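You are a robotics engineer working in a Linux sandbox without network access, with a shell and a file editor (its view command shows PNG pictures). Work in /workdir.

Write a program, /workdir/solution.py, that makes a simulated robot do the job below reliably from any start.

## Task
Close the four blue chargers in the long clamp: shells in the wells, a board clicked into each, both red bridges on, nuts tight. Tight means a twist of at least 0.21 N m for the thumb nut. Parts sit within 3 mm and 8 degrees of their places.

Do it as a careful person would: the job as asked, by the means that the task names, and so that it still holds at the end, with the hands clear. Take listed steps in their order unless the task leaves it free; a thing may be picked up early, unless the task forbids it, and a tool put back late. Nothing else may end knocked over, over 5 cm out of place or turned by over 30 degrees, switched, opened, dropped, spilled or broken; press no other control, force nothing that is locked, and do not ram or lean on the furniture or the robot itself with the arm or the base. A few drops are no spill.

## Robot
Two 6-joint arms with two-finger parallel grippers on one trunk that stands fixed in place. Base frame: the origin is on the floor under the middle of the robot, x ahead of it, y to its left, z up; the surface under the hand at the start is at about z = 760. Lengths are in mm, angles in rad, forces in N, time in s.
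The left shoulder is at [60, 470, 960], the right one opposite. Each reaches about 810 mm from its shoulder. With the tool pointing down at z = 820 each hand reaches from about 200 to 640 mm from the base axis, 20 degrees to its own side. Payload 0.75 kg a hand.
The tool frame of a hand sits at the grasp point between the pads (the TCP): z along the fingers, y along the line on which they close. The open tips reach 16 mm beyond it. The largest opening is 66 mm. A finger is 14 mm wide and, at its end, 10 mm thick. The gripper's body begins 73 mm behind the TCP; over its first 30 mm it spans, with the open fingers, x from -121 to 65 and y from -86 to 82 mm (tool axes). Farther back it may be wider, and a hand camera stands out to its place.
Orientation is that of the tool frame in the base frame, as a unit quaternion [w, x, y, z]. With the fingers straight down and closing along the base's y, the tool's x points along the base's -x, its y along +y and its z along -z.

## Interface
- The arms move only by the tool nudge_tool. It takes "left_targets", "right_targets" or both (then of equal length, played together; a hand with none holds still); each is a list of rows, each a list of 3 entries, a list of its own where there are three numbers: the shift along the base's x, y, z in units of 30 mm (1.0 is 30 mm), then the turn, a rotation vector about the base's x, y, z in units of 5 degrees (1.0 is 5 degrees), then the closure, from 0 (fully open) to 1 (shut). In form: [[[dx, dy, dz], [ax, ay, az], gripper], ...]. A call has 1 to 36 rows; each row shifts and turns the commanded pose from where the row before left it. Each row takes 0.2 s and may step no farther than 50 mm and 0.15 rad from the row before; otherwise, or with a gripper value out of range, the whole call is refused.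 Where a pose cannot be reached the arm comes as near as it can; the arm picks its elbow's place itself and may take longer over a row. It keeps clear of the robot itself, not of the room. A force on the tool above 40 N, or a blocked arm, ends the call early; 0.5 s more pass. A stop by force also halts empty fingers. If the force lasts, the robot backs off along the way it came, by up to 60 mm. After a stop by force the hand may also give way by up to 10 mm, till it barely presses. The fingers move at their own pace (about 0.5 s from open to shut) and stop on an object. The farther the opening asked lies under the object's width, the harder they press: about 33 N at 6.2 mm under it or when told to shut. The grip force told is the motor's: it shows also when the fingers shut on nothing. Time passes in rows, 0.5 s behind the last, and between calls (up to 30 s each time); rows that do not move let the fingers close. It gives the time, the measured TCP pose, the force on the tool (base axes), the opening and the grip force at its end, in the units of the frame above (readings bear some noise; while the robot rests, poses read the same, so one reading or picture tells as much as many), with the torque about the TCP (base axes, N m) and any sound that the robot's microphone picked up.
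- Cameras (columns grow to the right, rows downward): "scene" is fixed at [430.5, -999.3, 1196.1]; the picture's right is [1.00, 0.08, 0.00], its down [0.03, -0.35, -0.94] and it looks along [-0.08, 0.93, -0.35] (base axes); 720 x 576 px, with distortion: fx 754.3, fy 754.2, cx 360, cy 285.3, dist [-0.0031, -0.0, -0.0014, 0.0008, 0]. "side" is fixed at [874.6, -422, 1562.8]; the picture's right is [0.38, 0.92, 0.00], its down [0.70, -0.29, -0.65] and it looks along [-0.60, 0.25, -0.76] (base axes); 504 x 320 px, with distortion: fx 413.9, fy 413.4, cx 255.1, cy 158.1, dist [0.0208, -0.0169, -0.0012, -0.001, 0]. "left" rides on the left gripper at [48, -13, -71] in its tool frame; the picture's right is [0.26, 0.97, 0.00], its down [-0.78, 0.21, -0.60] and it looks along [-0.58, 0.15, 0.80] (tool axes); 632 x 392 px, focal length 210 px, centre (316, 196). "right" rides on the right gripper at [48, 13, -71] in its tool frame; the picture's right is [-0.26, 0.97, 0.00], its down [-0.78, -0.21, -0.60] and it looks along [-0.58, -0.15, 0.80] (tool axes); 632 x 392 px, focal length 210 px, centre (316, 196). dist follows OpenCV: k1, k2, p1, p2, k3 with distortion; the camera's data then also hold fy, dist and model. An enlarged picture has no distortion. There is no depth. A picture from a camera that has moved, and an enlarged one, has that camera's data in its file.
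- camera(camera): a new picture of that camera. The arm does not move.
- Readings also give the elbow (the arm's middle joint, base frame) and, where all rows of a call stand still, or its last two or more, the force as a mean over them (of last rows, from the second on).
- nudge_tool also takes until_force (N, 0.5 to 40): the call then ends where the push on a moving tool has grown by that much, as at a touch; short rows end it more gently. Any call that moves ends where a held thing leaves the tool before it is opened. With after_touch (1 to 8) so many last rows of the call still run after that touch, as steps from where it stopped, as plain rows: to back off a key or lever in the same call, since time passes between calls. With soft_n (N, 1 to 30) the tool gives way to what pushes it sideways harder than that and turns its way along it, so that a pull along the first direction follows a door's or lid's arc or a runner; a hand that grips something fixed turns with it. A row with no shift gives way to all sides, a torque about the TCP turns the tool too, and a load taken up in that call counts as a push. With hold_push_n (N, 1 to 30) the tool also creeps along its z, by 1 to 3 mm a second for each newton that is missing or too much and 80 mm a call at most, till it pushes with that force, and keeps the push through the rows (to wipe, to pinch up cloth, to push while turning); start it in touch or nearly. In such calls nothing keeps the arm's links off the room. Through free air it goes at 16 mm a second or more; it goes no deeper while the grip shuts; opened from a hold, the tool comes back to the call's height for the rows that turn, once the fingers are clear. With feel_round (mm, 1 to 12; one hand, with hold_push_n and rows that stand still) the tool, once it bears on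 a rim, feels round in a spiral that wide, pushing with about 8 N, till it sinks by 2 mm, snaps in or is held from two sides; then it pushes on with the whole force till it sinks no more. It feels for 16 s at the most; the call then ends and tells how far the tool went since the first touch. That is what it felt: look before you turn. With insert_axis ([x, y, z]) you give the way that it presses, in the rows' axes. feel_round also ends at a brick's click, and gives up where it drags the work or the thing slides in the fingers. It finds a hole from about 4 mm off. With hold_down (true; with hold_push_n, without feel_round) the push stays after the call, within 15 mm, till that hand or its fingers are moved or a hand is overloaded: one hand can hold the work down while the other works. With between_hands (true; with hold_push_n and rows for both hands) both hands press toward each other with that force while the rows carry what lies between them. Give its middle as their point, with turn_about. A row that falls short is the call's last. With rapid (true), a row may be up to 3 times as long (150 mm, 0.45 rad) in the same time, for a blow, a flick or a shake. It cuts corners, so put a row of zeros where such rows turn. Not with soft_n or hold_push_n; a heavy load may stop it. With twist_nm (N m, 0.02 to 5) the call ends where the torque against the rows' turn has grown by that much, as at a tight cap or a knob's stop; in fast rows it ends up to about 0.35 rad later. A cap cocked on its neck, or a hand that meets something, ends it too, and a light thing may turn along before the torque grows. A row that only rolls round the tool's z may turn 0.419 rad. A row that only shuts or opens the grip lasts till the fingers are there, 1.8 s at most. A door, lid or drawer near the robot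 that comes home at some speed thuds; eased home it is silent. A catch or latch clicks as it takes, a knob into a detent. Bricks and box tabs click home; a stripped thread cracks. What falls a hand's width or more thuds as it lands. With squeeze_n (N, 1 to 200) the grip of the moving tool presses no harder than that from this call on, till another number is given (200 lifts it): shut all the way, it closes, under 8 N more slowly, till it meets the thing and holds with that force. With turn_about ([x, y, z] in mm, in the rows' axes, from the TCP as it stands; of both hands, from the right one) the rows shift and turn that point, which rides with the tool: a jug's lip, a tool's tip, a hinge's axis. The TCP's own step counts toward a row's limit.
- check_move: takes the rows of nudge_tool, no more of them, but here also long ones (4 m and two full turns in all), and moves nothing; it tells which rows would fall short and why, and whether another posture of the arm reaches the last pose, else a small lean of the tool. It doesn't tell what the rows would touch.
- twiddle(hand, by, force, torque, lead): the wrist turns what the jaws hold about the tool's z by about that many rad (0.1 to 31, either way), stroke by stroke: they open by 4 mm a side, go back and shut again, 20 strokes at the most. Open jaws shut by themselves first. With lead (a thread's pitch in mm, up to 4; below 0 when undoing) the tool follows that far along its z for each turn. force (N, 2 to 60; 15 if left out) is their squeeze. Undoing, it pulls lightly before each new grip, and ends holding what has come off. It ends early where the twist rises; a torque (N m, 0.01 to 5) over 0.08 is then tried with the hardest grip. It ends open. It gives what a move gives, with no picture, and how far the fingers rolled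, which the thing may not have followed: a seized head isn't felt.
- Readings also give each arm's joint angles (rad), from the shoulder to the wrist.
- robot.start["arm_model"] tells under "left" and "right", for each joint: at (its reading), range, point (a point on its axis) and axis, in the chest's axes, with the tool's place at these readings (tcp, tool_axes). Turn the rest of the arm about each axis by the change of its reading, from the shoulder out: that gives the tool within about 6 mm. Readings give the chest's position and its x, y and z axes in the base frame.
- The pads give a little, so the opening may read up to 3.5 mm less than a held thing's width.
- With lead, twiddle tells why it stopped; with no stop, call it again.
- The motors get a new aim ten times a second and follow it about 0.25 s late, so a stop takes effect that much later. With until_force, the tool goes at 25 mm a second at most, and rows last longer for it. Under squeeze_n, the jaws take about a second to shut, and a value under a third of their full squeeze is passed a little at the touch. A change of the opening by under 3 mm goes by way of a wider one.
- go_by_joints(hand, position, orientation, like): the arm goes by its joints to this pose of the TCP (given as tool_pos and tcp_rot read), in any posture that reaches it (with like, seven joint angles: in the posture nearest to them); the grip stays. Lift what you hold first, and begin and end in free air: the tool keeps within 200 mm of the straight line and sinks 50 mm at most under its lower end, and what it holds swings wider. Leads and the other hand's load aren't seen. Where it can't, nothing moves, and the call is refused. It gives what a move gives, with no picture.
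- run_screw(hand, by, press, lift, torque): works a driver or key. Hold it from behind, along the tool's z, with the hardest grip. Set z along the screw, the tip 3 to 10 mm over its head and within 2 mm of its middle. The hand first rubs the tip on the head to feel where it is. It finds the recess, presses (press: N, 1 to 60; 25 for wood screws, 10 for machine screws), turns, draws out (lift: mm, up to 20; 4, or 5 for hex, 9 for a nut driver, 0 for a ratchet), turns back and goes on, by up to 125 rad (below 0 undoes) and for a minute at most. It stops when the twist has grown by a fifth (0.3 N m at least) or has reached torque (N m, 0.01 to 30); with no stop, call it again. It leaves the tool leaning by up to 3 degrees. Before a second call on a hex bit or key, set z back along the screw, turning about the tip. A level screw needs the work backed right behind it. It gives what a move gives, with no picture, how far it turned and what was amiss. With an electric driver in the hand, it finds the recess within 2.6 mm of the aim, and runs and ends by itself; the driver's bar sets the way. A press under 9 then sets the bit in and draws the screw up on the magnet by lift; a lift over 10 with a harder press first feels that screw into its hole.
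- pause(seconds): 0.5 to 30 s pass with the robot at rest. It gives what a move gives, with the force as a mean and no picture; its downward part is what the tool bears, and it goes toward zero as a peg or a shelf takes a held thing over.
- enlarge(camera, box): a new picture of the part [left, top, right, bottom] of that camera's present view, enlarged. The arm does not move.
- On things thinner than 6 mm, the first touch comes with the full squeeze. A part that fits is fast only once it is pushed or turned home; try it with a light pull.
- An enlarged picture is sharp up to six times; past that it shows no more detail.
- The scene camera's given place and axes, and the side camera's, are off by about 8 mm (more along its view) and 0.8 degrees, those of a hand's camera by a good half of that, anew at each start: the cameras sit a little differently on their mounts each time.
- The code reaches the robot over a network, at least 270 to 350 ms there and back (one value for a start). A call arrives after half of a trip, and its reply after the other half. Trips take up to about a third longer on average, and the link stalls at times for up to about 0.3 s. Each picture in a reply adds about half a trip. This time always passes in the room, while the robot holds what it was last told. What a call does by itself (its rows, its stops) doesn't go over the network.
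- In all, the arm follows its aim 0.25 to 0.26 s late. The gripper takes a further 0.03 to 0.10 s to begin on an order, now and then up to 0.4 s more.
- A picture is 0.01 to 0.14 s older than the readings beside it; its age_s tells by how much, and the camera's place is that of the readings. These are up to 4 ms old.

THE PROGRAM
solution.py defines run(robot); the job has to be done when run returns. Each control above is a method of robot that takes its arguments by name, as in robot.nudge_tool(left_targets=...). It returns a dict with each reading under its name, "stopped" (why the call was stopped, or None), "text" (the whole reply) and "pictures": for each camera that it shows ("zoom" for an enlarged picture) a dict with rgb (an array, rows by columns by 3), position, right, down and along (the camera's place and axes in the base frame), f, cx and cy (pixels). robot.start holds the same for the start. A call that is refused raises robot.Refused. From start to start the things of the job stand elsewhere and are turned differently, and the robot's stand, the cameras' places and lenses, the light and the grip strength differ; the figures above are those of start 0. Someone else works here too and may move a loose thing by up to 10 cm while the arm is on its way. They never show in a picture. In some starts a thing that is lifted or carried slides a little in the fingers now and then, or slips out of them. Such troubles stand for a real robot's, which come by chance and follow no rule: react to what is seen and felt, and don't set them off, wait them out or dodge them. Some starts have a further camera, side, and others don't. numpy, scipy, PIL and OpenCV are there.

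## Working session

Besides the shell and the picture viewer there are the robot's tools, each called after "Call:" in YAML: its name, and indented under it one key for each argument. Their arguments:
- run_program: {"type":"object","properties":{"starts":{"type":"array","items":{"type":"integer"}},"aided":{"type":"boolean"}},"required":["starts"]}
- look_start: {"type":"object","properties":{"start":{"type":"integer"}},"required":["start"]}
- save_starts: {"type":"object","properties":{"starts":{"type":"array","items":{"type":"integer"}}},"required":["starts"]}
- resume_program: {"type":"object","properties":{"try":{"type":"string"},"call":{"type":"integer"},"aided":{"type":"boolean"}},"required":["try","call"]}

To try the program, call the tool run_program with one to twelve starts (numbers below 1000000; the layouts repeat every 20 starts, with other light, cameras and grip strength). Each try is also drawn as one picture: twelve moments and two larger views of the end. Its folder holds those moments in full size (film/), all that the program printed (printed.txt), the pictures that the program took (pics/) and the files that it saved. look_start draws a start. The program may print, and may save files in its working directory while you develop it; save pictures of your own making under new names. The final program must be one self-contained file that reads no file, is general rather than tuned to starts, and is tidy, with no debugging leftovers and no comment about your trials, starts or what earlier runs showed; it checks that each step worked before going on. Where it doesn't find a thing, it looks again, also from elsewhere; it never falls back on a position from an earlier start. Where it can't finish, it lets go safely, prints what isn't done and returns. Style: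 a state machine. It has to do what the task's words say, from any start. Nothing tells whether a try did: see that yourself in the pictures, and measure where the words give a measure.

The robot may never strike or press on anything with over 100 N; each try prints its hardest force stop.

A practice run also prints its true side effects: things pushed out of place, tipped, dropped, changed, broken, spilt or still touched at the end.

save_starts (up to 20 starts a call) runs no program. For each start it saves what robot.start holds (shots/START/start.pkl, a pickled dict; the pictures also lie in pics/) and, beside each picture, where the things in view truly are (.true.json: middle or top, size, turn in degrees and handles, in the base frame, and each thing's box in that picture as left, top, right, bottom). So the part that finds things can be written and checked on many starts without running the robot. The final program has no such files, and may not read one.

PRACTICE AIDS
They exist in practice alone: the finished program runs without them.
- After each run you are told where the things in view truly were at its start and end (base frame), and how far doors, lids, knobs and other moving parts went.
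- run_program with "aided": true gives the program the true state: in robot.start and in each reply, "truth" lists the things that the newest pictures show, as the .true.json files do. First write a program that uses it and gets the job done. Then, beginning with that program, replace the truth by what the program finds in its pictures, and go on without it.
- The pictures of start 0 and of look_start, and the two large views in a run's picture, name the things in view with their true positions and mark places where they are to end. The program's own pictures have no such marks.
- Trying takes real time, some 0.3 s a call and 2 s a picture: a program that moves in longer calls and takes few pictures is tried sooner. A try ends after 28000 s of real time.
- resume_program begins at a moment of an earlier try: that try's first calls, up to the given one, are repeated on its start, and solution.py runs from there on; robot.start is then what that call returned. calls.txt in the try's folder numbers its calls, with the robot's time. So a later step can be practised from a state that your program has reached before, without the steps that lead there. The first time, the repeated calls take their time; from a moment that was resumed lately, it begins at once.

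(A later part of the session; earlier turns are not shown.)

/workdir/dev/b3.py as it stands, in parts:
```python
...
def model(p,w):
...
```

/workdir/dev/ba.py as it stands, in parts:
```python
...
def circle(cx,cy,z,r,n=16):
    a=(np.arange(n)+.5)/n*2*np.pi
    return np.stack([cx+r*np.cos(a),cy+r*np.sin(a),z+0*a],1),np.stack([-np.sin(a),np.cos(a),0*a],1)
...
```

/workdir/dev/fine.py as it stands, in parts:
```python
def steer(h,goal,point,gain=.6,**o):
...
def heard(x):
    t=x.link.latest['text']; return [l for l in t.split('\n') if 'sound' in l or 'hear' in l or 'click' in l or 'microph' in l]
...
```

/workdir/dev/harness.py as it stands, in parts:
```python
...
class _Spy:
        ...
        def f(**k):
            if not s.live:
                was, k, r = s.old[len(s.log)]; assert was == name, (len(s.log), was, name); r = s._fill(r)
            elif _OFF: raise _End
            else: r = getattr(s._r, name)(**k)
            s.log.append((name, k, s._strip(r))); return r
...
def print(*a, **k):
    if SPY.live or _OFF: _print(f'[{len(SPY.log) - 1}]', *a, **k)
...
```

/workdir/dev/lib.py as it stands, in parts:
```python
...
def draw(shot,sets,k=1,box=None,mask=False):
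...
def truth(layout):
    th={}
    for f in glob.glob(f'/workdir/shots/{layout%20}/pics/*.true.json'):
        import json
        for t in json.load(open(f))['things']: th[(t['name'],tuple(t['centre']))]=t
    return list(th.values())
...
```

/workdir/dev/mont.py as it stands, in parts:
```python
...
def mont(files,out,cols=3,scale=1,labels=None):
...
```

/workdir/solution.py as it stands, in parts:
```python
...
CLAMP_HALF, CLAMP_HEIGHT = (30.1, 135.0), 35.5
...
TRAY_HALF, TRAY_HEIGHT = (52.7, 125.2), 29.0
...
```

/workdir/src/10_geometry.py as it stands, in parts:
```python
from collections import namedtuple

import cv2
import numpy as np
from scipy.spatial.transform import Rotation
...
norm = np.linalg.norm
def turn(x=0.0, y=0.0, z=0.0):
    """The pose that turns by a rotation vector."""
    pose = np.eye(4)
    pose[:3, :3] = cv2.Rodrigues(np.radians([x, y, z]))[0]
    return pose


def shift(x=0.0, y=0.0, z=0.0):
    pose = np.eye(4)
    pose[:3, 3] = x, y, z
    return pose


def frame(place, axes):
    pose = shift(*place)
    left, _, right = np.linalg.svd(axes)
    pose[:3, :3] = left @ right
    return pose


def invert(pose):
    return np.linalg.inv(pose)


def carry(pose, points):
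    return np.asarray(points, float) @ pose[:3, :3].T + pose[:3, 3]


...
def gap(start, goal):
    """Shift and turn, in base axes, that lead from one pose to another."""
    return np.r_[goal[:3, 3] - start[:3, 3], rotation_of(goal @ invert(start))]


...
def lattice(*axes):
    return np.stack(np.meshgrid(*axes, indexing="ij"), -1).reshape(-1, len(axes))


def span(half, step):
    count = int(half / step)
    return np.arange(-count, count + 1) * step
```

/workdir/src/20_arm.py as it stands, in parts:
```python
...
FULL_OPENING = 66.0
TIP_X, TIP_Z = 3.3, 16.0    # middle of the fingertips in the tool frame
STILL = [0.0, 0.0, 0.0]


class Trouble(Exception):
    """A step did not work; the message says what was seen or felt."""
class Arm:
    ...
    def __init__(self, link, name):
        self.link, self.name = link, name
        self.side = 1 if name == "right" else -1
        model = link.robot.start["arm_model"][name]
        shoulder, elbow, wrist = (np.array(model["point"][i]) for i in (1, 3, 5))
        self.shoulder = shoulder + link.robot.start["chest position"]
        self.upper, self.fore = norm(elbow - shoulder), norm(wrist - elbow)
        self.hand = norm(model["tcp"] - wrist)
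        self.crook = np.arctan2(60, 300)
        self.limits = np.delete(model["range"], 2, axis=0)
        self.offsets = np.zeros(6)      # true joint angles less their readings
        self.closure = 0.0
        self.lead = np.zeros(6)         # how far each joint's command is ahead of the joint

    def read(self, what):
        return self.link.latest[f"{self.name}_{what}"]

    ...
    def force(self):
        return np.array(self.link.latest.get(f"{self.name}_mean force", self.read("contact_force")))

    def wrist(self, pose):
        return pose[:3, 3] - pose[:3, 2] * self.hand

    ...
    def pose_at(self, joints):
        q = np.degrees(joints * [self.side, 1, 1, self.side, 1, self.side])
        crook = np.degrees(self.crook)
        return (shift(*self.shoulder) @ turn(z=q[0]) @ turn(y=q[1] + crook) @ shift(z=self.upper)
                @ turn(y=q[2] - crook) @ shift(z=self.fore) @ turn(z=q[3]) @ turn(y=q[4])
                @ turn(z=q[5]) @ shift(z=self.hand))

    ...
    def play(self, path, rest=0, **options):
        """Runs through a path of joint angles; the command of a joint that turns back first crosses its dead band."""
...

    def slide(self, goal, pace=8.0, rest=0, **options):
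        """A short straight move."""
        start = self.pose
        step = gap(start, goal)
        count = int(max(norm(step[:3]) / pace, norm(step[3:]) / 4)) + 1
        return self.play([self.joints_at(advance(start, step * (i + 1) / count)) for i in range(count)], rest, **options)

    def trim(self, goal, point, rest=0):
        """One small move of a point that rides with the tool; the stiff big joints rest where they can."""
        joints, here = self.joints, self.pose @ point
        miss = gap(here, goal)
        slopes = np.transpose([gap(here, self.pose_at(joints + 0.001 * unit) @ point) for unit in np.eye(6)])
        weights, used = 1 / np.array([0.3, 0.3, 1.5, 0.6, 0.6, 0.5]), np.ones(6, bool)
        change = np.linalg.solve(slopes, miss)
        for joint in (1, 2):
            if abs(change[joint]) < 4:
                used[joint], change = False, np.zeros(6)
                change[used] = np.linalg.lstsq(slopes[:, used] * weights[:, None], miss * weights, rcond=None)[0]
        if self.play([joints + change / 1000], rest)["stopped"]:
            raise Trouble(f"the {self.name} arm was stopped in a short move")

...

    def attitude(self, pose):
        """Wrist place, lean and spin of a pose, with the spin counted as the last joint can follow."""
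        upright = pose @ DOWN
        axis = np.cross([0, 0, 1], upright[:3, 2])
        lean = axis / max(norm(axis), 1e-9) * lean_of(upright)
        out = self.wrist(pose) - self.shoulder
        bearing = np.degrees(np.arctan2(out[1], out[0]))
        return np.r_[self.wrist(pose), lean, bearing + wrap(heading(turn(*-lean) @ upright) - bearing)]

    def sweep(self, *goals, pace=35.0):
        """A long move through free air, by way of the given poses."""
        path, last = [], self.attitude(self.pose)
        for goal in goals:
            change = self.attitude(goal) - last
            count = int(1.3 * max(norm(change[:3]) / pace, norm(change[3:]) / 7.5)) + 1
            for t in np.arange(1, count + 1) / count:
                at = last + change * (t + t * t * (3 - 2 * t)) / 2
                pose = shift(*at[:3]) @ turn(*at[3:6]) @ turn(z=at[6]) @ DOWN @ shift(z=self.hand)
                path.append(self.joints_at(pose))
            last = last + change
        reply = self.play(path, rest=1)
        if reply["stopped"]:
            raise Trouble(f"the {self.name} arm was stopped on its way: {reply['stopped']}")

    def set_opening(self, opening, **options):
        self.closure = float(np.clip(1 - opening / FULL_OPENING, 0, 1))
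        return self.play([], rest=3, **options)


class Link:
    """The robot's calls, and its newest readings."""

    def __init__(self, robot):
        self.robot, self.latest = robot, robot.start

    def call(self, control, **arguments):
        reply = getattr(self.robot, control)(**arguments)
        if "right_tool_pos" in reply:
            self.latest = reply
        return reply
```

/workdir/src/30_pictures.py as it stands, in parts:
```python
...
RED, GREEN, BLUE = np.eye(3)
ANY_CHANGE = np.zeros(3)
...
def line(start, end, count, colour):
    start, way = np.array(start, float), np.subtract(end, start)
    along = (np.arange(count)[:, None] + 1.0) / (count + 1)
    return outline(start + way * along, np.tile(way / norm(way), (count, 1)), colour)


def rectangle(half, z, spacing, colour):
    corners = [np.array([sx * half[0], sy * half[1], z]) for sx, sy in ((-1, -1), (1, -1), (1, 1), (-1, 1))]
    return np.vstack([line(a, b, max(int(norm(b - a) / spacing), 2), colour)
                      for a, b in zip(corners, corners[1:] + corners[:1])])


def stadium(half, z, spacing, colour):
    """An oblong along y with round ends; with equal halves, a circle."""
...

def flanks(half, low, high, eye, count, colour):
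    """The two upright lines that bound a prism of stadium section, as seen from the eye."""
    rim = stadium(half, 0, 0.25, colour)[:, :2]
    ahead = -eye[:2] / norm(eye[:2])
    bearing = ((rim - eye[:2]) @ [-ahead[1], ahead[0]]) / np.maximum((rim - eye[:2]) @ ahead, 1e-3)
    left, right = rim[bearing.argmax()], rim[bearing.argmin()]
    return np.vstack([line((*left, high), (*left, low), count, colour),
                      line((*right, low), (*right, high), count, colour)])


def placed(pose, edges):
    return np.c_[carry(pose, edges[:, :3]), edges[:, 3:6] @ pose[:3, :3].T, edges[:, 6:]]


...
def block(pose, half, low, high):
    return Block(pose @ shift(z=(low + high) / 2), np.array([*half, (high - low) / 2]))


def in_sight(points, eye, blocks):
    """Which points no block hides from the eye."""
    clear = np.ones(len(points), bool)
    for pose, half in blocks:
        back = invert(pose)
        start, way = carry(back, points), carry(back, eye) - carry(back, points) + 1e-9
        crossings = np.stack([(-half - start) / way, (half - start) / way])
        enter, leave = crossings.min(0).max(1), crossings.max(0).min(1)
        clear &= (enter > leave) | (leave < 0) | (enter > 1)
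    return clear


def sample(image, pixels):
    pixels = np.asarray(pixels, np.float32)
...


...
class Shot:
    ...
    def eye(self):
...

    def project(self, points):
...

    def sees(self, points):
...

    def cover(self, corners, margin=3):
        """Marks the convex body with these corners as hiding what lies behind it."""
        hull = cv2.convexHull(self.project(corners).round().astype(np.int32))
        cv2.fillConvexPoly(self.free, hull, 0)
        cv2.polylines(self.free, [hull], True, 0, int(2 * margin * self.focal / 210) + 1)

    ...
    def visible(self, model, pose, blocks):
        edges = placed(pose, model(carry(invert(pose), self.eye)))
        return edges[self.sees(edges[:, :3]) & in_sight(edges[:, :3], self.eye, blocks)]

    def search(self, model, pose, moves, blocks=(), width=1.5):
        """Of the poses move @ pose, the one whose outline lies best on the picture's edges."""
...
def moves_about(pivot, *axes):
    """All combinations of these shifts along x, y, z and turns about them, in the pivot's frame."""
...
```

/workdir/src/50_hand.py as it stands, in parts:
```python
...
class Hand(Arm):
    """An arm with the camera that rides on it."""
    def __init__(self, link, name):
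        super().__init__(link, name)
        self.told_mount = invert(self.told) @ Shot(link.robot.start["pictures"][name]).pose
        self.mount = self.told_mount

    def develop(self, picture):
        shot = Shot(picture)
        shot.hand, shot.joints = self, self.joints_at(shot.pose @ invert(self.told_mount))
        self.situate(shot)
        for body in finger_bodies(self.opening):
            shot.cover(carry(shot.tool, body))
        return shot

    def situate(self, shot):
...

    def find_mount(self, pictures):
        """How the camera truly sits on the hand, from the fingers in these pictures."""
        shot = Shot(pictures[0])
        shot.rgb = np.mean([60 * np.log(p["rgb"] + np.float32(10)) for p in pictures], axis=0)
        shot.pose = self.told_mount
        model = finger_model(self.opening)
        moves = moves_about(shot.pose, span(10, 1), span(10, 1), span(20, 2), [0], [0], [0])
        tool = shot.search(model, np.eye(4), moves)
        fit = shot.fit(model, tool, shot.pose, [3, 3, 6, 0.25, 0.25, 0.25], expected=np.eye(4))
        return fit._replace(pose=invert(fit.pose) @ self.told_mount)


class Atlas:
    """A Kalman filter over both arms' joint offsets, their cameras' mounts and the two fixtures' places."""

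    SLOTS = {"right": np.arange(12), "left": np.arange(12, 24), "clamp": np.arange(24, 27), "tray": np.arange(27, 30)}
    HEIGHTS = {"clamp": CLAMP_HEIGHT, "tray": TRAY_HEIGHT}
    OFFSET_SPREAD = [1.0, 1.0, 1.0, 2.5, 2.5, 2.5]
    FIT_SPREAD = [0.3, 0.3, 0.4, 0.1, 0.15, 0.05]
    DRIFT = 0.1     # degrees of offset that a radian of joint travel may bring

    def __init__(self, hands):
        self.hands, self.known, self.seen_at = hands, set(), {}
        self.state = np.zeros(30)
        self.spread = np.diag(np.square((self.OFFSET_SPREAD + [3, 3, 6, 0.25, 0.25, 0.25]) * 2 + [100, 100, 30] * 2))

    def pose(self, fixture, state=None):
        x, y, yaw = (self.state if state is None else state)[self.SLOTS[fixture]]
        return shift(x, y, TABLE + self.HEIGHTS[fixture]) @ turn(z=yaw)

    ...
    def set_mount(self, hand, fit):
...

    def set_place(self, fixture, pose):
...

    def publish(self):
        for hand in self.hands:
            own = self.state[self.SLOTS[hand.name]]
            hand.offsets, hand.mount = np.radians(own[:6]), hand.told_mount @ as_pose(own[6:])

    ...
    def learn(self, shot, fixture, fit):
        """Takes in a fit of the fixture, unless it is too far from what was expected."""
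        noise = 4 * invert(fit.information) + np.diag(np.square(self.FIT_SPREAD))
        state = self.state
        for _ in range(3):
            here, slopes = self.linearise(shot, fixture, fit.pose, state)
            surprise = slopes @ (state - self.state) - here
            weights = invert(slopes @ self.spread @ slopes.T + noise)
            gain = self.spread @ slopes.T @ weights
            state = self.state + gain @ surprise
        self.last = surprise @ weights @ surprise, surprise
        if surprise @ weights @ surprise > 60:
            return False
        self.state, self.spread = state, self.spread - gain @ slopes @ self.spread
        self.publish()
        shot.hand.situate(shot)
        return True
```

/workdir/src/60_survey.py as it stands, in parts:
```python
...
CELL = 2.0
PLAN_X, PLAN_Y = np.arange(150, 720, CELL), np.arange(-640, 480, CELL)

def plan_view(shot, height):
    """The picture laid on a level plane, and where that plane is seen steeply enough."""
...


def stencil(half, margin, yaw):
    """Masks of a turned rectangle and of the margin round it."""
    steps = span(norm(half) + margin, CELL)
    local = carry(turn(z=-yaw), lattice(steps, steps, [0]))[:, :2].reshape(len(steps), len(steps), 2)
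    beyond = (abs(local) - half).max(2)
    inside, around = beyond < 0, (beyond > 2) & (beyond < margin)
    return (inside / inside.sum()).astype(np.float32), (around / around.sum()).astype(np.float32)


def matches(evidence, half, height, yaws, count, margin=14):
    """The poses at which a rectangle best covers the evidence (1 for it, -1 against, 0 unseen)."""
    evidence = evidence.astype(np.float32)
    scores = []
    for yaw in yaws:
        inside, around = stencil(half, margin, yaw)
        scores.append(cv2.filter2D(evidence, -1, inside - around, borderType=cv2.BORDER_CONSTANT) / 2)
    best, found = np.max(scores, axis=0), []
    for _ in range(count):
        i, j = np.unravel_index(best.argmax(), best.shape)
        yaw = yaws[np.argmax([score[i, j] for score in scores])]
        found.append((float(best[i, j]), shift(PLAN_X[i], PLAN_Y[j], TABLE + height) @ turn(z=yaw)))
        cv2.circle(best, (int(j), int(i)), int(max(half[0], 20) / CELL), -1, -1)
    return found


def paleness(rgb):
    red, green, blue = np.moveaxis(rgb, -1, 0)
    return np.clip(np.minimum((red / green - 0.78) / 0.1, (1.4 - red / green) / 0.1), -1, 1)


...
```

```bash
cd /workdir; mkdir -p old; cp -r src old/src1; python3 - <<'EOF'
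s=open('src/20_arm.py').read()
a=s.index("    def trim(self"); b=s.index("    def attitude(self")
s=s[:a]+'''    def steer(self, miss, point):
        """One small step of a point that rides with the tool. The stiff elbow is never turned back for a correction."""
        joints, here = self.joints, self.pose @ point
        slopes = np.transpose([gap(here, self.pose_at(joints + 0.001 * unit) @ point) for unit in np.eye(6)])
        upright = np.linalg.solve(slopes, [0, 0, miss[2], 0, 0, 0])
        change = np.zeros(6)
        change[2] = np.clip(np.linalg.solve(slopes, miss)[2], *sorted([0, 1.6 * upright[2]]))
        rising = miss[2] != 0
        weights = np.array([3, 3, 2 * rising, 0.5, 0.5, 1.5])
        free = np.array([True, rising, False, True, True, True])
        change[free] = np.linalg.lstsq(slopes[:, free] * weights[:, None], (miss - slopes @ change) * weights)[0]
        self.play([joints + change / 1000 * part for part in (1 / 3, 2 / 3, 1)])

    def lower(self, goal, point, mouth, aim=0.8, push=6.0, until=lambda: False):
        """Lets a point down to the goal, lined up to within aim at the height of the mouth. Tells whether it met something."""
        free_forces, pauses = [FREE_FORCE], 0
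        for _ in range(70):
            miss = gap(self.pose @ point, goal)
            height, aside = -miss[2], norm(miss[:2])
            if height < 0.8:
                return False
            step, gain = min(height, max(3.0, (height - mouth) / 3)), 0.45
            if height < mouth - 3:
                gain *= max(0.0, 1 - 1 / max(aside, 1))
            elif aside > aim + 0.3 * max(height - step - mouth, 0) and pauses < 8:
                step, gain, pauses = 0.0, 0.7, pauses + 1
            self.steer(np.r_[miss[:2] * gain, -step, miss[3:] * 0.45], point)
            if until() or self.force[2] > np.median(free_forces) + push:
                return True
            if step and height + gap(self.pose @ point, goal)[2] > step / 2:
                free_forces.append(self.force[2])
        raise Trouble(f"the {self.name} hand did not get down")

    def rise(self, height, step=8.0):
        """Goes straight up in corrected steps."""
        goal = shift(z=height) @ self.pose
        for _ in range(20):
            miss = gap(self.pose, goal)
            if miss[2] < 3:
                return
            self.steer(np.r_[miss[:2] * 0.6, min(miss[2], step), miss[3:] * 0.45], np.eye(4))
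        raise Trouble(f"the {self.name} hand did not get up")

    def drawn_in(self, pose):
        """The pose, moved level toward the shoulder if it is out of reach."""
        out = self.wrist(pose) - self.shoulder
        level = np.sqrt((self.upper + self.fore - 6) ** 2 - out[2] ** 2)
        return shift(*out[:2] * min(level / norm(out[:2]) - 1, 0)) @ pose

'''+s[b:]
a=s.index("    def slide(self"); b=s.index("    def steer(self")
s=s[:a]+s[b:]
s=s.replace('''        reply = self.play(path, rest=1)
        if reply["stopped"]:
            raise Trouble(f"the {self.name} arm was stopped on its way: {reply['stopped']}")
''','''        self.play(path, rest=1)
''')
s=s.replace('''                self.lead = np.zeros(6)
                break
        return reply
''','''                self.lead = np.zeros(6)
                raise Trouble(f"the {self.name} arm was stopped: {reply['stopped']}")
''')
s=s.replace("        return self.play([], rest=3, **options)","        self.play([], rest=3, **options)")
s=s.replace("TIP_X, TIP_Z = 3.3, 16.0    # middle of the fingertips in the tool frame\n","TIP_X, TIP_Z = 3.3, 16.0    # middle of the fingertips in the tool frame\nFREE_FORCE = 2.0            # the upward force that friction feigns in a free descent\n")
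a=s.index("class Link:")
s=s[:a]+'''class Link:
    """The robot's calls, its newest readings and what it has heard."""

    def __init__(self, robot):
        self.robot, self.latest, self.heard = robot, robot.start, ""

    def call(self, control, **arguments):
        try:
            reply = getattr(self.robot, control)(**arguments)
        except self.robot.Refused as refusal:
            raise Trouble(f"{control} was refused: {refusal}") from refusal
        if "right_tool_pos" in reply:
            self.latest = reply
        self.heard += str(reply.get("heard", ""))
        return reply


'''
open('src/20_arm.py','w').write(s)

s=open('src/10_geometry.py').read()
s=s.replace("from collections import namedtuple\n","from collections import namedtuple\nfrom dataclasses import dataclass\nfrom itertools import combinations, product\n")
open('src/10_geometry.py','w').write(s)

s=open('src/30_pictures.py').read()
a=s.index("def flanks("); b=s.index("def placed(")
s=s[:a]+s[b:]
s=s.replace('''def in_sight(''','''def corners(body):
    return carry(body.pose, lattice(*[(-half, half) for half in body.half]))


def clearance(points, blocks):
    """The least distance from the points to the blocks; negative inside one."""
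    least = np.inf
    for pose, half in blocks:
        beyond = abs(carry(invert(pose), points) - pose[3, :3]) - half
        least = min(least, (norm(np.maximum(beyond, 0), axis=1) + np.minimum(beyond.max(1), 0)).min())
    return least


def in_sight(''').replace(" - pose[3, :3]) - half",") - half")
s=s.replace("edges = placed(pose, model(carry(invert(pose), self.eye)))","edges = placed(pose, model)")
s=s.replace("    def cover(self, corners, margin=3):","    def cover(self, points, margin=3):").replace("self.project(corners).round()","self.project(points).round()").replace("with these corners as","with these corner points as")
open('src/30_pictures.py','w').write(s)
EOF
cat > src/40_shapes.py <<'EOF'
# ------------------------------------------------------------------ shapes
# Each thing has its origin in the middle of its top face and its length along y.

TABLE = 760.0


def finger_outline(opening):
    """The fingers' edges as a hand's own camera sees them, in the tool frame."""
    tip, heel, front = np.array([4.9, 0.08, 14.79]), np.array([-1.36, 0.08, 14.79]), np.array([8.0, 2.19, 15.76])
    edges = np.vstack([line(front, front + [6.18, 12.99, -30], 20, GREEN), line(heel, tip, 4, GREEN),
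                       line(heel + [-16.38, 4.59, -45], heel, 20, GREEN)])
    edges[:, 1] += opening / 2
    return np.vstack([edges, edges * [1, -1, 1, -1, 1, -1, 1, 1, 1]])


def finger_corners(opening):
    finger = np.array([[8, 0, 16], [8, 2.2, 16], [-1.4, 0, 15], [-1.4, 2.2, 15], [14, 15, -14], [24, 5, -42],
                       [24, 36, -42], [-34, 7, -75], [-34, 45, -75]]) + [0, opening / 2, 0]
    return finger, finger * [1, -1, 1]


def hand_surface(opening):
    """Points on the fingers and on the undersides of their rail, the camera and the motor."""
    fingers = [np.linspace(a, b, 8) for finger in finger_corners(opening) for a, b in combinations(finger, 2)]
    return np.vstack([*fingers, lattice(span(32, 8), span(88, 8), [-73]), lattice(span(16, 8) + 50, span(32, 8), [-68]),
                      lattice(span(36, 9) - 86, span(45, 9), [-92])])


def paleness(rgb):
    red, green, _ = np.moveaxis(rgb, -1, 0)
    return np.clip(np.minimum((red / green - 0.78) / 0.1, (1.6 - red / green) / 0.1), -1, 1)


def blueness(rgb):
    _, green, blue = np.moveaxis(rgb, -1, 0)
    return np.clip((blue / green - 1.25) / 0.15, -1, 1)


def redness(rgb):
    red, green, blue = np.moveaxis(rgb, -1, 0)
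    return np.clip((red / np.maximum(green, blue) - 1.35) / 0.25, -1, 1)


def brassiness(rgb):
    red, _, blue = np.moveaxis(rgb, -1, 0)
    return np.minimum(paleness(rgb), (red / blue - 1.05) / 0.1)


def tray_colours(rgb):
    return np.maximum(paleness(rgb), blueness(rgb))


@dataclass(eq=False)
class Kind:
    name: str
    half: tuple             # half its width and length
    height: float
    outline: np.ndarray     # the edges of its top face
    colour: object          # gives 1 for its colour and -1 for others
    patch: float = 0.0      # how far along y from the middle that colour shows
    bite: float = 0.0       # how far the fingertips go under its top
    spins: tuple = (0,)     # turns about z that leave it the same

    def body(self, pose):
        return block(pose, self.half, -self.height, -0.5)


WELLS, POSTS, POCKETS = (101.0, 29.0, -29.0, -101.0), (65.0, -65.0), (-90.0, -30.0, 30.0, 90.0)
POST_HALF, STUD_TOP, TAB_HALF, TAB_HEIGHT = (4.5, 4.5), 50.5, (13.0, 160.0), 7.0

CLAMP = Kind("clamp", (30.1, 135.0), 35.5, np.vstack(
    [rectangle((30.1, 135.0), 0, 5, RED)] + [placed(shift(y=y), stadium((12.45, 21.05), 0, 3.5, -RED)) for y in WELLS]),
    paleness)
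TRAY = Kind("tray", (52.7, 125.2), 29.0, rectangle((52.7, 125.2), 0, 5, RED), tray_colours)
SHELL = Kind("shell", (10.0, 18.7), 57.0, stadium((8.3, 17.4), 0, 2, -BLUE), blueness, patch=15, bite=16)
BOARD = Kind("board", (7.95, 18.2), 40.0, stadium((7.95, 18.2), 0, 2, BLUE), paleness, patch=12, bite=9)
BRIDGE = Kind("bridge", (11.0, 53.9), 15.0,
              np.vstack([rectangle((11.0, 53.9), 0, 3, (RED - GREEN) / 2), rectangle((5.55, 5.55), 0, 2.5, -RED)]),
              redness, patch=30, bite=10, spins=(0, 180))
NUT = Kind("nut", (14.0, 14.0), 16.0,
           np.vstack([stadium((13.4, 13.4), 0, 2.5, ANY_CHANGE), stadium((4.05, 4.05), 0, 1.5, -RED)]),
           brassiness, patch=9, bite=10, spins=tuple(range(0, 360, 15)))


@dataclass(eq=False)
class Part:
    """A part, at a pose in the frame of what carries it: a fixture, a hand or (None) the table."""
    kind: Kind
    carrier: object
    local: np.ndarray


@dataclass(eq=False)
class Seat(Part):
    """A place for a part, which it enters at a depth above its end; it may stop short by the leeway."""
    depth: float
    leeway: float = 3.5


RIM, CAP_TOP = 26.0, 28.5     # heights of a seated shell and of its clicked board over the clamp
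JOB = ([Seat(SHELL, CLAMP, shift(0, y, RIM), 17) for y in WELLS]
       + [Seat(BOARD, CLAMP, shift(0, y, CAP_TOP), 38, leeway=17) for y in WELLS]
       + [Seat(BRIDGE, CLAMP, shift(0, y, CAP_TOP + BRIDGE.height), 22) for y in POSTS]
       + [Seat(NUT, CLAMP, shift(0, y, CAP_TOP + BRIDGE.height + NUT.height), 7, leeway=8) for y in POSTS])
TRAY_POCKETS = ([Seat(SHELL, TRAY, shift(27, y, 33), 15) for y in POCKETS]
                + [Seat(BOARD, TRAY, shift(-27, y, 21.8), 18) for y in POCKETS])
TRAY_RESTS = [Seat(BRIDGE, TRAY, shift(0, y, BRIDGE.height), 0) for y in (-95, -60, 0, 60, 95)]


EOF
python3 - <<'EOF'
s=open('/workdir/src/50_hand.py').read()
s=s.replace("finger_bodies","finger_corners").replace("finger_model","finger_outline")
s=s.replace('''        self.mount = self.told_mount

''','''        self.mount = self.told_mount
        self.load = None

    def picture(self):
        return self.link.call("camera", camera=self.name)["pictures"][self.name]

''',1)
s=s.replace('''{"right": np.arange(12), "left": np.arange(12, 24), "clamp": np.arange(24, 27), "tray": np.arange(27, 30)}
    HEIGHTS = {"clamp": CLAMP_HEIGHT, "tray": TRAY_HEIGHT}
''','''{"right": np.arange(12), "left": np.arange(12, 24), "clamp": np.arange(24, 27), "tray": np.arange(27, 30)}
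''').replace("self.SLOTS[fixture]","self.SLOTS[fixture.name]").replace("self.HEIGHTS[fixture]","fixture.height")
s=s.replace("        self.last = surprise @ weights @ surprise, surprise\n","")
s=s.replace('''    def publish(self):''','''    def loosen(self, fixture):
        """Allows for a loose fixture's having been nudged."""
        slots = self.SLOTS[fixture.name]
        self.spread[slots, slots] += np.square([1.5, 1.5, 0.7])

    def publish(self):''')
open('/workdir/src/50_hand.py','w').write(s)
s=open('/workdir/src/60_survey.py').read()
s=s[:s.index("def paleness")]
open('/workdir/src/60_survey.py','w').write(s)
EOF
cat > src/70_bench.py <<'EOF'
# ------------------------------------------------------------------ what lies where


def shows(shot, kind, fit, least_support=0.6):
    """Whether a fitted outline has both the edges and the colour of its kind."""
    patches = carry(fit.pose, [[0, kind.patch, 0], [0, -kind.patch, 0]])
    colours = kind.colour(sample(shot.rgb, shot.project(patches)) + 1)[shot.sees(patches)]
    return fit.support > least_support and fit.count > 0.3 * len(kind.outline) and np.any(colours > -0.5)


class Bench:
    """What is known of the fixtures and the parts, kept up from the hands' pictures."""

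    def __init__(self, hands):
        self.atlas = Atlas(hands)
        self.parts = [Part(pocket.kind, TRAY, pocket.local) for pocket in TRAY_POCKETS]

    def frame_of(self, carrier):
        if isinstance(carrier, Hand):
            return carrier.pose
        return self.atlas.pose(carrier) if carrier else np.eye(4)

    def pose(self, part):
        return self.frame_of(part.carrier) @ part.local

    def place(self, part, carrier, pose):
        part.carrier, part.local = carrier, invert(self.frame_of(carrier)) @ pose

    def located(self, part):
        return part.carrier not in (CLAMP, TRAY) or part.carrier in self.atlas.known

    def occupant(self, seat):
        return next((part for part in self.parts if part.kind is seat.kind and part.carrier is seat.carrier
                     and norm(part.local[:2, 3] - seat.local[:2, 3]) < 20), None)

    def spares(self, kind):
        """The parts of a kind that are still to be used, wherever their place is known."""
        return [part for part in self.parts if part.kind is kind and part.carrier in (TRAY, None) and self.located(part)]

    def blocks(self, *left_out):
        blocks = [fixture.body(self.atlas.pose(fixture)) for fixture in self.atlas.known]
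        if CLAMP in self.atlas.known:
            clamp = self.atlas.pose(CLAMP)
            blocks += [block(clamp @ shift(y=y), POST_HALF, 0, STUD_TOP) for y in POSTS]
            blocks.append(block(clamp, TAB_HALF, -CLAMP.height, TAB_HEIGHT - CLAMP.height))
        return blocks + [part.kind.body(self.pose(part)) for part in self.parts
                         if part not in left_out and self.located(part)]

    def outline(self, fixture):
        if fixture is CLAMP:
            return CLAMP.outline
        return np.vstack([TRAY.outline] + [placed(pocket.local, pocket.kind.outline[::2])
                                           for pocket in TRAY_POCKETS if self.occupant(pocket)])

    def observe(self, shot):
        """Learns from the fixtures in a shot; gives those that should have been seen and were not."""
        missed = []
        for fixture in (CLAMP, TRAY):
            if fixture not in self.atlas.known:
                self.discover(shot, fixture)
            elif len(shot.visible(self.outline(fixture), self.atlas.pose(fixture), self.blocks())) >= 50:
                doubt = self.atlas.doubt(shot, fixture)
                found = self.follow(shot, fixture, doubt) if np.trace(doubt[:2, :2]) < 64 else self.discover(shot, fixture)
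                missed += [] if found else [fixture]
        return missed

    def follow(self, shot, fixture, doubt):
        outline, expected, blocks = self.outline(fixture), self.atlas.pose(fixture), self.blocks()
        pose = shot.search(outline, expected, moves_about(expected, span(6, 1), span(6, 1), [0], [0], [0], [0]), blocks)
        fit = shot.fit(outline, pose, expected, 4 * doubt, blocks, reaches=(5, 3, 2), expected=expected)
        return fit.support > 0.5 and self.atlas.learn(shot, fixture, fit)

    def discover(self, shot, fixture):
        outline, fits = self.outline(fixture), []
        for pose in matches(shot, fixture, np.arange(-42, 43, 6), 2):
            moves = moves_about(pose, span(8, 2.6), span(24, 3), span(20, 10), [0], [0], span(3, 3))
            pose = shot.search(outline, pose, moves, width=2.5)
            fits.append(shot.fit(outline, pose, pose, [20, 20, 15, 3, 3, 5], reaches=(10, 7, 5, 3, 2)))
        fits = [fit for fit in fits if fit.support > 0.8 and fit.count > 0.6 * len(fixture.outline)]
        if not fits:
            return False
        fit = max(fits, key=lambda fit: fit.support * fit.count)
        if fixture not in self.atlas.known:
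            self.atlas.set_place(fixture, fit.pose)
        return self.atlas.learn(shot, fixture, fit)

    def measure(self, shot, kind, expected, reach, spread, left_out=()):
        """The pose of a part that is within reach of where it is expected, or None."""
        blocks = self.blocks(*left_out)
        moves = moves_about(expected, span(reach, 1), span(reach, 1), [0], [0], [0], span(min(reach, 6), 3))
        pose = shot.search(kind.outline, expected, moves, blocks)
        fit = shot.fit(kind.outline, pose, expected, spread, blocks, expected=expected)
        return fit.pose if shows(shot, kind, fit) else None

    def confirm(self, shot, part, reach=8, spread=(5, 5, 0.7, 0.7, 0.7, 5)):
        """Corrects a resting part's pose from the shot; tells whether it is there."""
        pose = self.measure(shot, part.kind, self.pose(part), reach, spread, [part])
        if pose is not None:
            self.place(part, part.carrier, pose)
        return pose is not None

    def confirm_load(self, shot):
        """Corrects how the load lies between the pads, where it can slide and swivel; tells whether it is seen."""
        load = shot.hand.load
        expected = self.pose(load)
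        pivot = expected @ shift(z=-load.kind.bite / 2)
        moves = moves_about(pivot, [0], span(8, 1), span(8, 1), span(20, 4), [0], [0])
        for pose in (expected, shot.search(load.kind.outline, expected, moves)):
            fit = shot.fit(load.kind.outline, pose, pivot, [0.4, 3, 2, 3, 0.4, 0.6], expected=pose)
            if shows(shot, load.kind, fit, 0.7):
                self.place(load, shot.hand, fit.pose)
                return True
        return False

    def count_pockets(self, shot):
        """Corrects which of the tray's pockets are filled."""
        for pocket in TRAY_POCKETS:
            part, pose = self.occupant(pocket), self.pose(pocket)
            if len(shot.visible(pocket.kind.outline, pose, self.blocks(part))) > 0.8 * len(pocket.kind.outline):
                filled = self.measure(shot, pocket.kind, pose, 2, [1, 1, 0.5, 0.5, 0.5, 2], [part]) is not None
                if filled and not part:
                    self.parts.append(Part(pocket.kind, TRAY, pocket.local))
                elif part and not filled:
                    self.parts.remove(part)

    def spot(self, shot, kind):
        """Adds the bridges or nuts that the shot shows on the table."""
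        yaws = np.arange(-90, 90, 7.5) if kind is BRIDGE else [0]
        for pose in matches(shot, kind, yaws, 4):
            pose = self.measure(shot, kind, pose, 8, [6, 6, 4, 3, 3, 6] if kind is BRIDGE else [6, 6, 3, 10, 10, 0.1])
            if pose is not None and all(norm(gap(self.pose(part), pose)[:2]) > 22 for part in self.parts
                                        if part.kind is kind):
                self.parts.append(Part(kind, None, pose))


EOF
python3 - <<'EOF'
s=open('/workdir/src/60_survey.py').read()
a=s.index("def matches(")
s=s[:a]+'''def matches(shot, kind, yaws, count):
    """The poses on the table at which the shot best shows a patch of the kind's size and colour."""
    rgb, seen = plan_view(shot, kind.height)
    evidence = (np.clip(kind.colour(rgb), -1, 1) * seen).astype(np.float32)
    scores = []
    for yaw in yaws:
        inside, around = stencil(kind.half, 14, yaw)
        scores.append(cv2.filter2D(evidence, -1, inside - around, borderType=cv2.BORDER_CONSTANT) / 2)
    best, poses = np.max(scores, axis=0), []
    while len(poses) < count and best.max() > 0.35:
        i, j = np.unravel_index(best.argmax(), best.shape)
        yaw = yaws[np.argmax([score[i, j] for score in scores])]
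        poses.append(shift(PLAN_X[i], PLAN_Y[j], TABLE + kind.height) @ turn(z=yaw))
        cv2.circle(best, (int(j), int(i)), int(max(kind.half[0], 25) / CELL), -1, -1)
    return poses


'''
open('/workdir/src/60_survey.py','w').write(s)
EOF
cat > dev/t10.py <<'EOF'
from lib import *
import time
class FakeRobot: pass
ims=[]
for run in sys.argv[1:]:
    log=pickle.load(open(f'/workdir/runs/{run}/log.pkl','rb')); P=load(run); st=int(run.split('start')[1]); n0=len(log[0][2]['pictures'])
    r=FakeRobot(); r.start=dict(log[0][2]); r.start['pictures']={c:p for k,(p,c,_) in P.items() if k<=n0}
    link=Link(r); H=[Hand(link,h) for h in('left','right')]; B=Bench(H); t0=time.time()
    for h in H:
        ps=[p for k,(p,c,_) in P.items() if c==h.name][:4]; B.atlas.set_mount(h,h.find_mount(ps))
        shots=[h.develop(p) for p in ps]
        for s in shots: h.situate(s); B.observe(s)
        for s in shots:
            h.situate(s)
            if TRAY in B.atlas.known: B.count_pockets(s)
            for k in(BRIDGE,NUT): B.spot(s,k)
        if len(sys.argv)<4: ims+=[draw(s,[placed(B.pose(p),p.kind.outline) for p in B.parts],mask=True) for s in shots]
    T=truth(st); out=[]
    for p in B.parts:
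        if p.carrier is None:
            c=B.pose(p)[:3,3]; t=min([t for t in T if p.kind.name in t['name']],key=lambda t:norm(np.array(t['centre'][:2])-c[:2])); out.append(f"{p.kind.name} {c.round()} e{norm(np.array(t['centre'][:2])-c[:2]):.0f}")
    print(st,[f.name for f in B.atlas.known],len(B.spares(SHELL)),len(B.spares(BOARD)),*out,f'{time.time()-t0:.0f}s')
if ims: mont(ims,'/workdir/tmp/m.png',3,.8)
EOF
cd dev; python3 t10.py $(cd ../runs; ls -d 006*)
```

```text
20 ['clamp', 'tray'] 4 4 bridge [311.  13. 778.] e8 nut [ 396. -273.  776.] e10 bridge [308.  44. 775.] e38 bridge [ 537. -111.  780.] e18 nut [710. 157. 776.] e543 nut [ 378. -376.  776.] e6 nut [705. -39. 776.] e398 17s
21 ['clamp', 'tray'] 4 4 bridge [243. 211. 780.] e0 bridge [ 331. -270.  777.] e16 nut [ 263. -114.  776.] e4 nut [237. -53. 776.] e2 nut [516. 116. 778.] e329 bridge [ 322. -304.  775.] e20 7s
22 ['clamp', 'tray'] 3 2 bridge [328. 142. 778.] e9 bridge [345. -60. 779.] e13 bridge [350. -84. 775.] e18 nut [ 388. -192.  776.] e14 nut [621. 424. 776.] e507 nut [521. -61. 776.] e14 nut [658. 423. 774.] e515 9s
23 ['clamp', 'tray'] 4 4 bridge [346. 130. 776.] e9 nut [ 456. -237.  776.] e12 nut [ 471. -138.  776.] e11 bridge [ 354. -371.  777.] e3 bridge [ 357. -344.  775.] e28 8s
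24 ['clamp', 'tray'] 2 0 bridge [319.  66. 778.] e2 bridge [ 351. -179.  778.] e3 nut [645.  63. 778.] e204 nut [564. 238. 777.] e362 bridge [317.  92. 775.] e26 nut [ 566. -122.  777.] e3 bridge [ 356. -154.  776.] e28 nut [ 374. -409.  776.] e3 nut [403. 167. 777.] e332 9s
25 ['clamp', 'tray'] 4 1 bridge [290. 115. 779.] e7 nut [322. -95. 776.] e8 bridge [277.  94. 775.] e18 bridge [ 272. -186.  778.] e12 nut [ 246. -259.  776.] e10 9s
26 ['clamp', 'tray'] 2 3 bridge [378. -24. 780.] e7 bridge [395. 134. 779.] e5 nut [ 441. -288.  776.] e9 nut [ 380. -297.  776.] e9 nut [399. 174. 775.] e464 bridge [381. -46. 775.] e21 nut [616. 190. 777.] e512 nut [381. -73. 776.] e221 nut [705.   1. 778.] e398 9s
27 ['clamp', 'tray'] 2 4 bridge [359.  48. 781.] e7 nut [539. -61. 776.] e11 nut [572. 152. 778.] e207 bridge [ 353. -136.  780.] e5 bridge [ 358. -160.  775.] e29 nut [ 393. -244.  776.] e10 bridge [354.  16. 775.] e37 7s
28 ['clamp', 'tray'] 4 4 bridge [376. 191. 777.] e11 nut [ 305. -223.  776.] e12 bridge [ 507. -118.  778.] e10 nut [ 326. -392.  776.] e5 bridge [ 501. -154.  776.] e28 7s
29 ['clamp', 'tray'] 4 4 bridge [334. 271. 780.] e6 bridge [440. 355. 777.] e7 nut [ 380. -199.  776.] e9 nut [300. -57. 776.] e7 8s
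```

```bash
cd /workdir; python3 - <<'EOF'
s=open('src/70_bench.py').read()
a=s.index("def shows("); b=s.index("class Bench")
s=s[:a]+'''def shows(shot, kind, fit, least_support):
    """Whether a fitted outline has the edges, the hole and the colour of its kind."""
    if fit.support < least_support or fit.count < 0.3 * len(kind.outline):
        return False
    if kind.hole is not None and shot.fit(kind.hole, fit.pose, fit.pose, [0.1] * 6, reaches=(2,)).support < 0.5:
        return False
    patches = carry(fit.pose, [[0, kind.patch, 0], [0, -kind.patch, 0]])
    return bool(np.all(kind.colour(sample(shot.rgb, shot.project(patches)) + 1)[shot.sees(patches)] > -0.5))


'''+s[b:]
s=s.replace("def measure(self, shot, kind, expected, reach, spread, left_out=()):","def measure(self, shot, kind, expected, reach, spread, part=None, least_support=0.6):").replace("blocks = self.blocks(*left_out)\n        moves","blocks = self.blocks(part)\n        moves").replace("if shows(shot, kind, fit) else","if shows(shot, kind, fit, least_support) else").replace("reach, spread, [part])","reach, spread, part)")
a=s.index("    def count_pockets("); 
s=s[:a]+'''    def recount(self, shot, kind):
        """Adds the parts of a kind that the shot shows in pockets that were thought empty."""
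        for pocket in TRAY_POCKETS:
            if pocket.kind is kind and TRAY in self.atlas.known and not self.occupant(pocket):
                if self.measure(shot, kind, self.pose(pocket), 2, [1, 1, 0.5, 0.5, 0.5, 2], None, 0.7) is not None:
                    self.parts.append(Part(kind, TRAY, pocket.local))

    def spot(self, shot, kind):
        """Adds the bridges or nuts that the shot shows on the table."""
        yaws, spread = (np.arange(-90, 90, 7.5), [8, 8, 1, 1, 1, 6]) if kind is BRIDGE else ([0], [6, 6, 1, 6, 6, 0.1])
        for pose in matches(shot, kind, yaws, 4):
            if clearance([pose[:3, 3] - [0, 0, 5]], self.blocks()) > 3:
                pose = self.measure(shot, kind, pose, 8, spread, None, 0.75)
                if pose is not None and clearance([pose[:3, 3] - [0, 0, 5]], self.blocks()) > 3:
                    self.parts.append(Part(kind, None, pose))


'''
open('src/70_bench.py','w').write(s)
s=open('src/40_shapes.py').read()
s=s.replace("""    spins: tuple = (0,)     # turns about z that leave it the same
""","""    spins: tuple = (0,)     # turns about z that leave it the same
    hole: np.ndarray = None
""")
a=s.index("BRIDGE = Kind("); b=s.index("@dataclass(eq=False)\nclass Part")
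s=s[:a]+'''SQUARE_HOLE, ROUND_HOLE = rectangle((5.55, 5.55), 0, 2.5, -RED), stadium((4.05, 4.05), 0, 1.5, -RED)
BRIDGE = Kind("bridge", (11.0, 53.9), 15.0, np.vstack([rectangle((11.0, 53.9), 0, 3, (RED - GREEN) / 2), SQUARE_HOLE]),
              redness, patch=45, bite=10, spins=(0, 180), hole=SQUARE_HOLE)
NUT = Kind("nut", (14.0, 14.0), 16.0, np.vstack([stadium((13.4, 13.4), 0, 2.5, ANY_CHANGE), ROUND_HOLE]),
           brassiness, patch=9, bite=10, spins=tuple(range(0, 360, 15)), hole=ROUND_HOLE)


'''+s[b:]
open('src/40_shapes.py','w').write(s)
s=open('src/60_survey.py').read().replace("np.arange(150, 720, CELL)","np.arange(170, 660, CELL)"); open('src/60_survey.py','w').write(s)
s=open('dev/t10.py').read().replace("            if TRAY in B.atlas.known: B.count_pockets(s)\n",""); open('dev/t10.py','w').write(s)
EOF
cd dev; python3 t10.py $(cd ../runs; ls -d 006*)
```

```text
20 ['clamp', 'tray'] 4 4 bridge [312.  13. 775.] e7 nut [ 396. -273.  776.] e10 bridge [ 539. -115.  775.] e14 nut [ 378. -376.  776.] e6 8s
21 ['clamp', 'tray'] 4 4 bridge [244. 213. 776.] e2 nut [ 263. -114.  776.] e3 nut [237. -53. 776.] e2 bridge [ 327. -284.  775.] e2 5s
22 ['clamp', 'tray'] 4 4 bridge [329. 142. 775.] e9 bridge [346. -62. 775.] e13 nut [ 388. -192.  776.] e14 nut [521. -61. 776.] e14 8s
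23 ['clamp', 'tray'] 4 4 nut [ 456. -237.  776.] e12 bridge [345. 132. 776.] e9 nut [ 471. -138.  776.] e11 bridge [ 354. -371.  775.] e3 7s
24 ['clamp', 'tray'] 4 4 bridge [320.  66. 775.] e3 bridge [ 352. -181.  775.] e3 nut [ 566. -123.  776.] e3 nut [ 375. -409.  776.] e3 7s
25 ['clamp', 'tray'] 4 4 bridge [290. 114. 776.] e7 nut [322. -95. 776.] e8 bridge [ 273. -187.  776.] e11 nut [ 246. -259.  776.] e10 nut [ 304. -101.  776.] e12 8s
26 ['clamp', 'tray'] 4 4 bridge [379. -26. 776.] e7 bridge [397. 134. 776.] e6 nut [ 441. -288.  776.] e9 nut [ 380. -297.  776.] e9 7s
27 ['clamp', 'tray'] 4 4 bridge [360.  45. 776.] e9 nut [539. -61. 776.] e11 bridge [ 354. -140.  775.] e9 nut [ 393. -244.  776.] e10 5s
28 ['clamp', 'tray'] 4 4 nut [ 305. -223.  776.] e12 bridge [374. 194. 775.] e10 bridge [ 509. -120.  775.] e10 nut [ 326. -392.  776.] e5 6s
29 ['clamp', 'tray'] 4 4 bridge [335. 272. 776.] e6 nut [ 380. -199.  776.] e9 nut [300. -57. 776.] e7 6s
```

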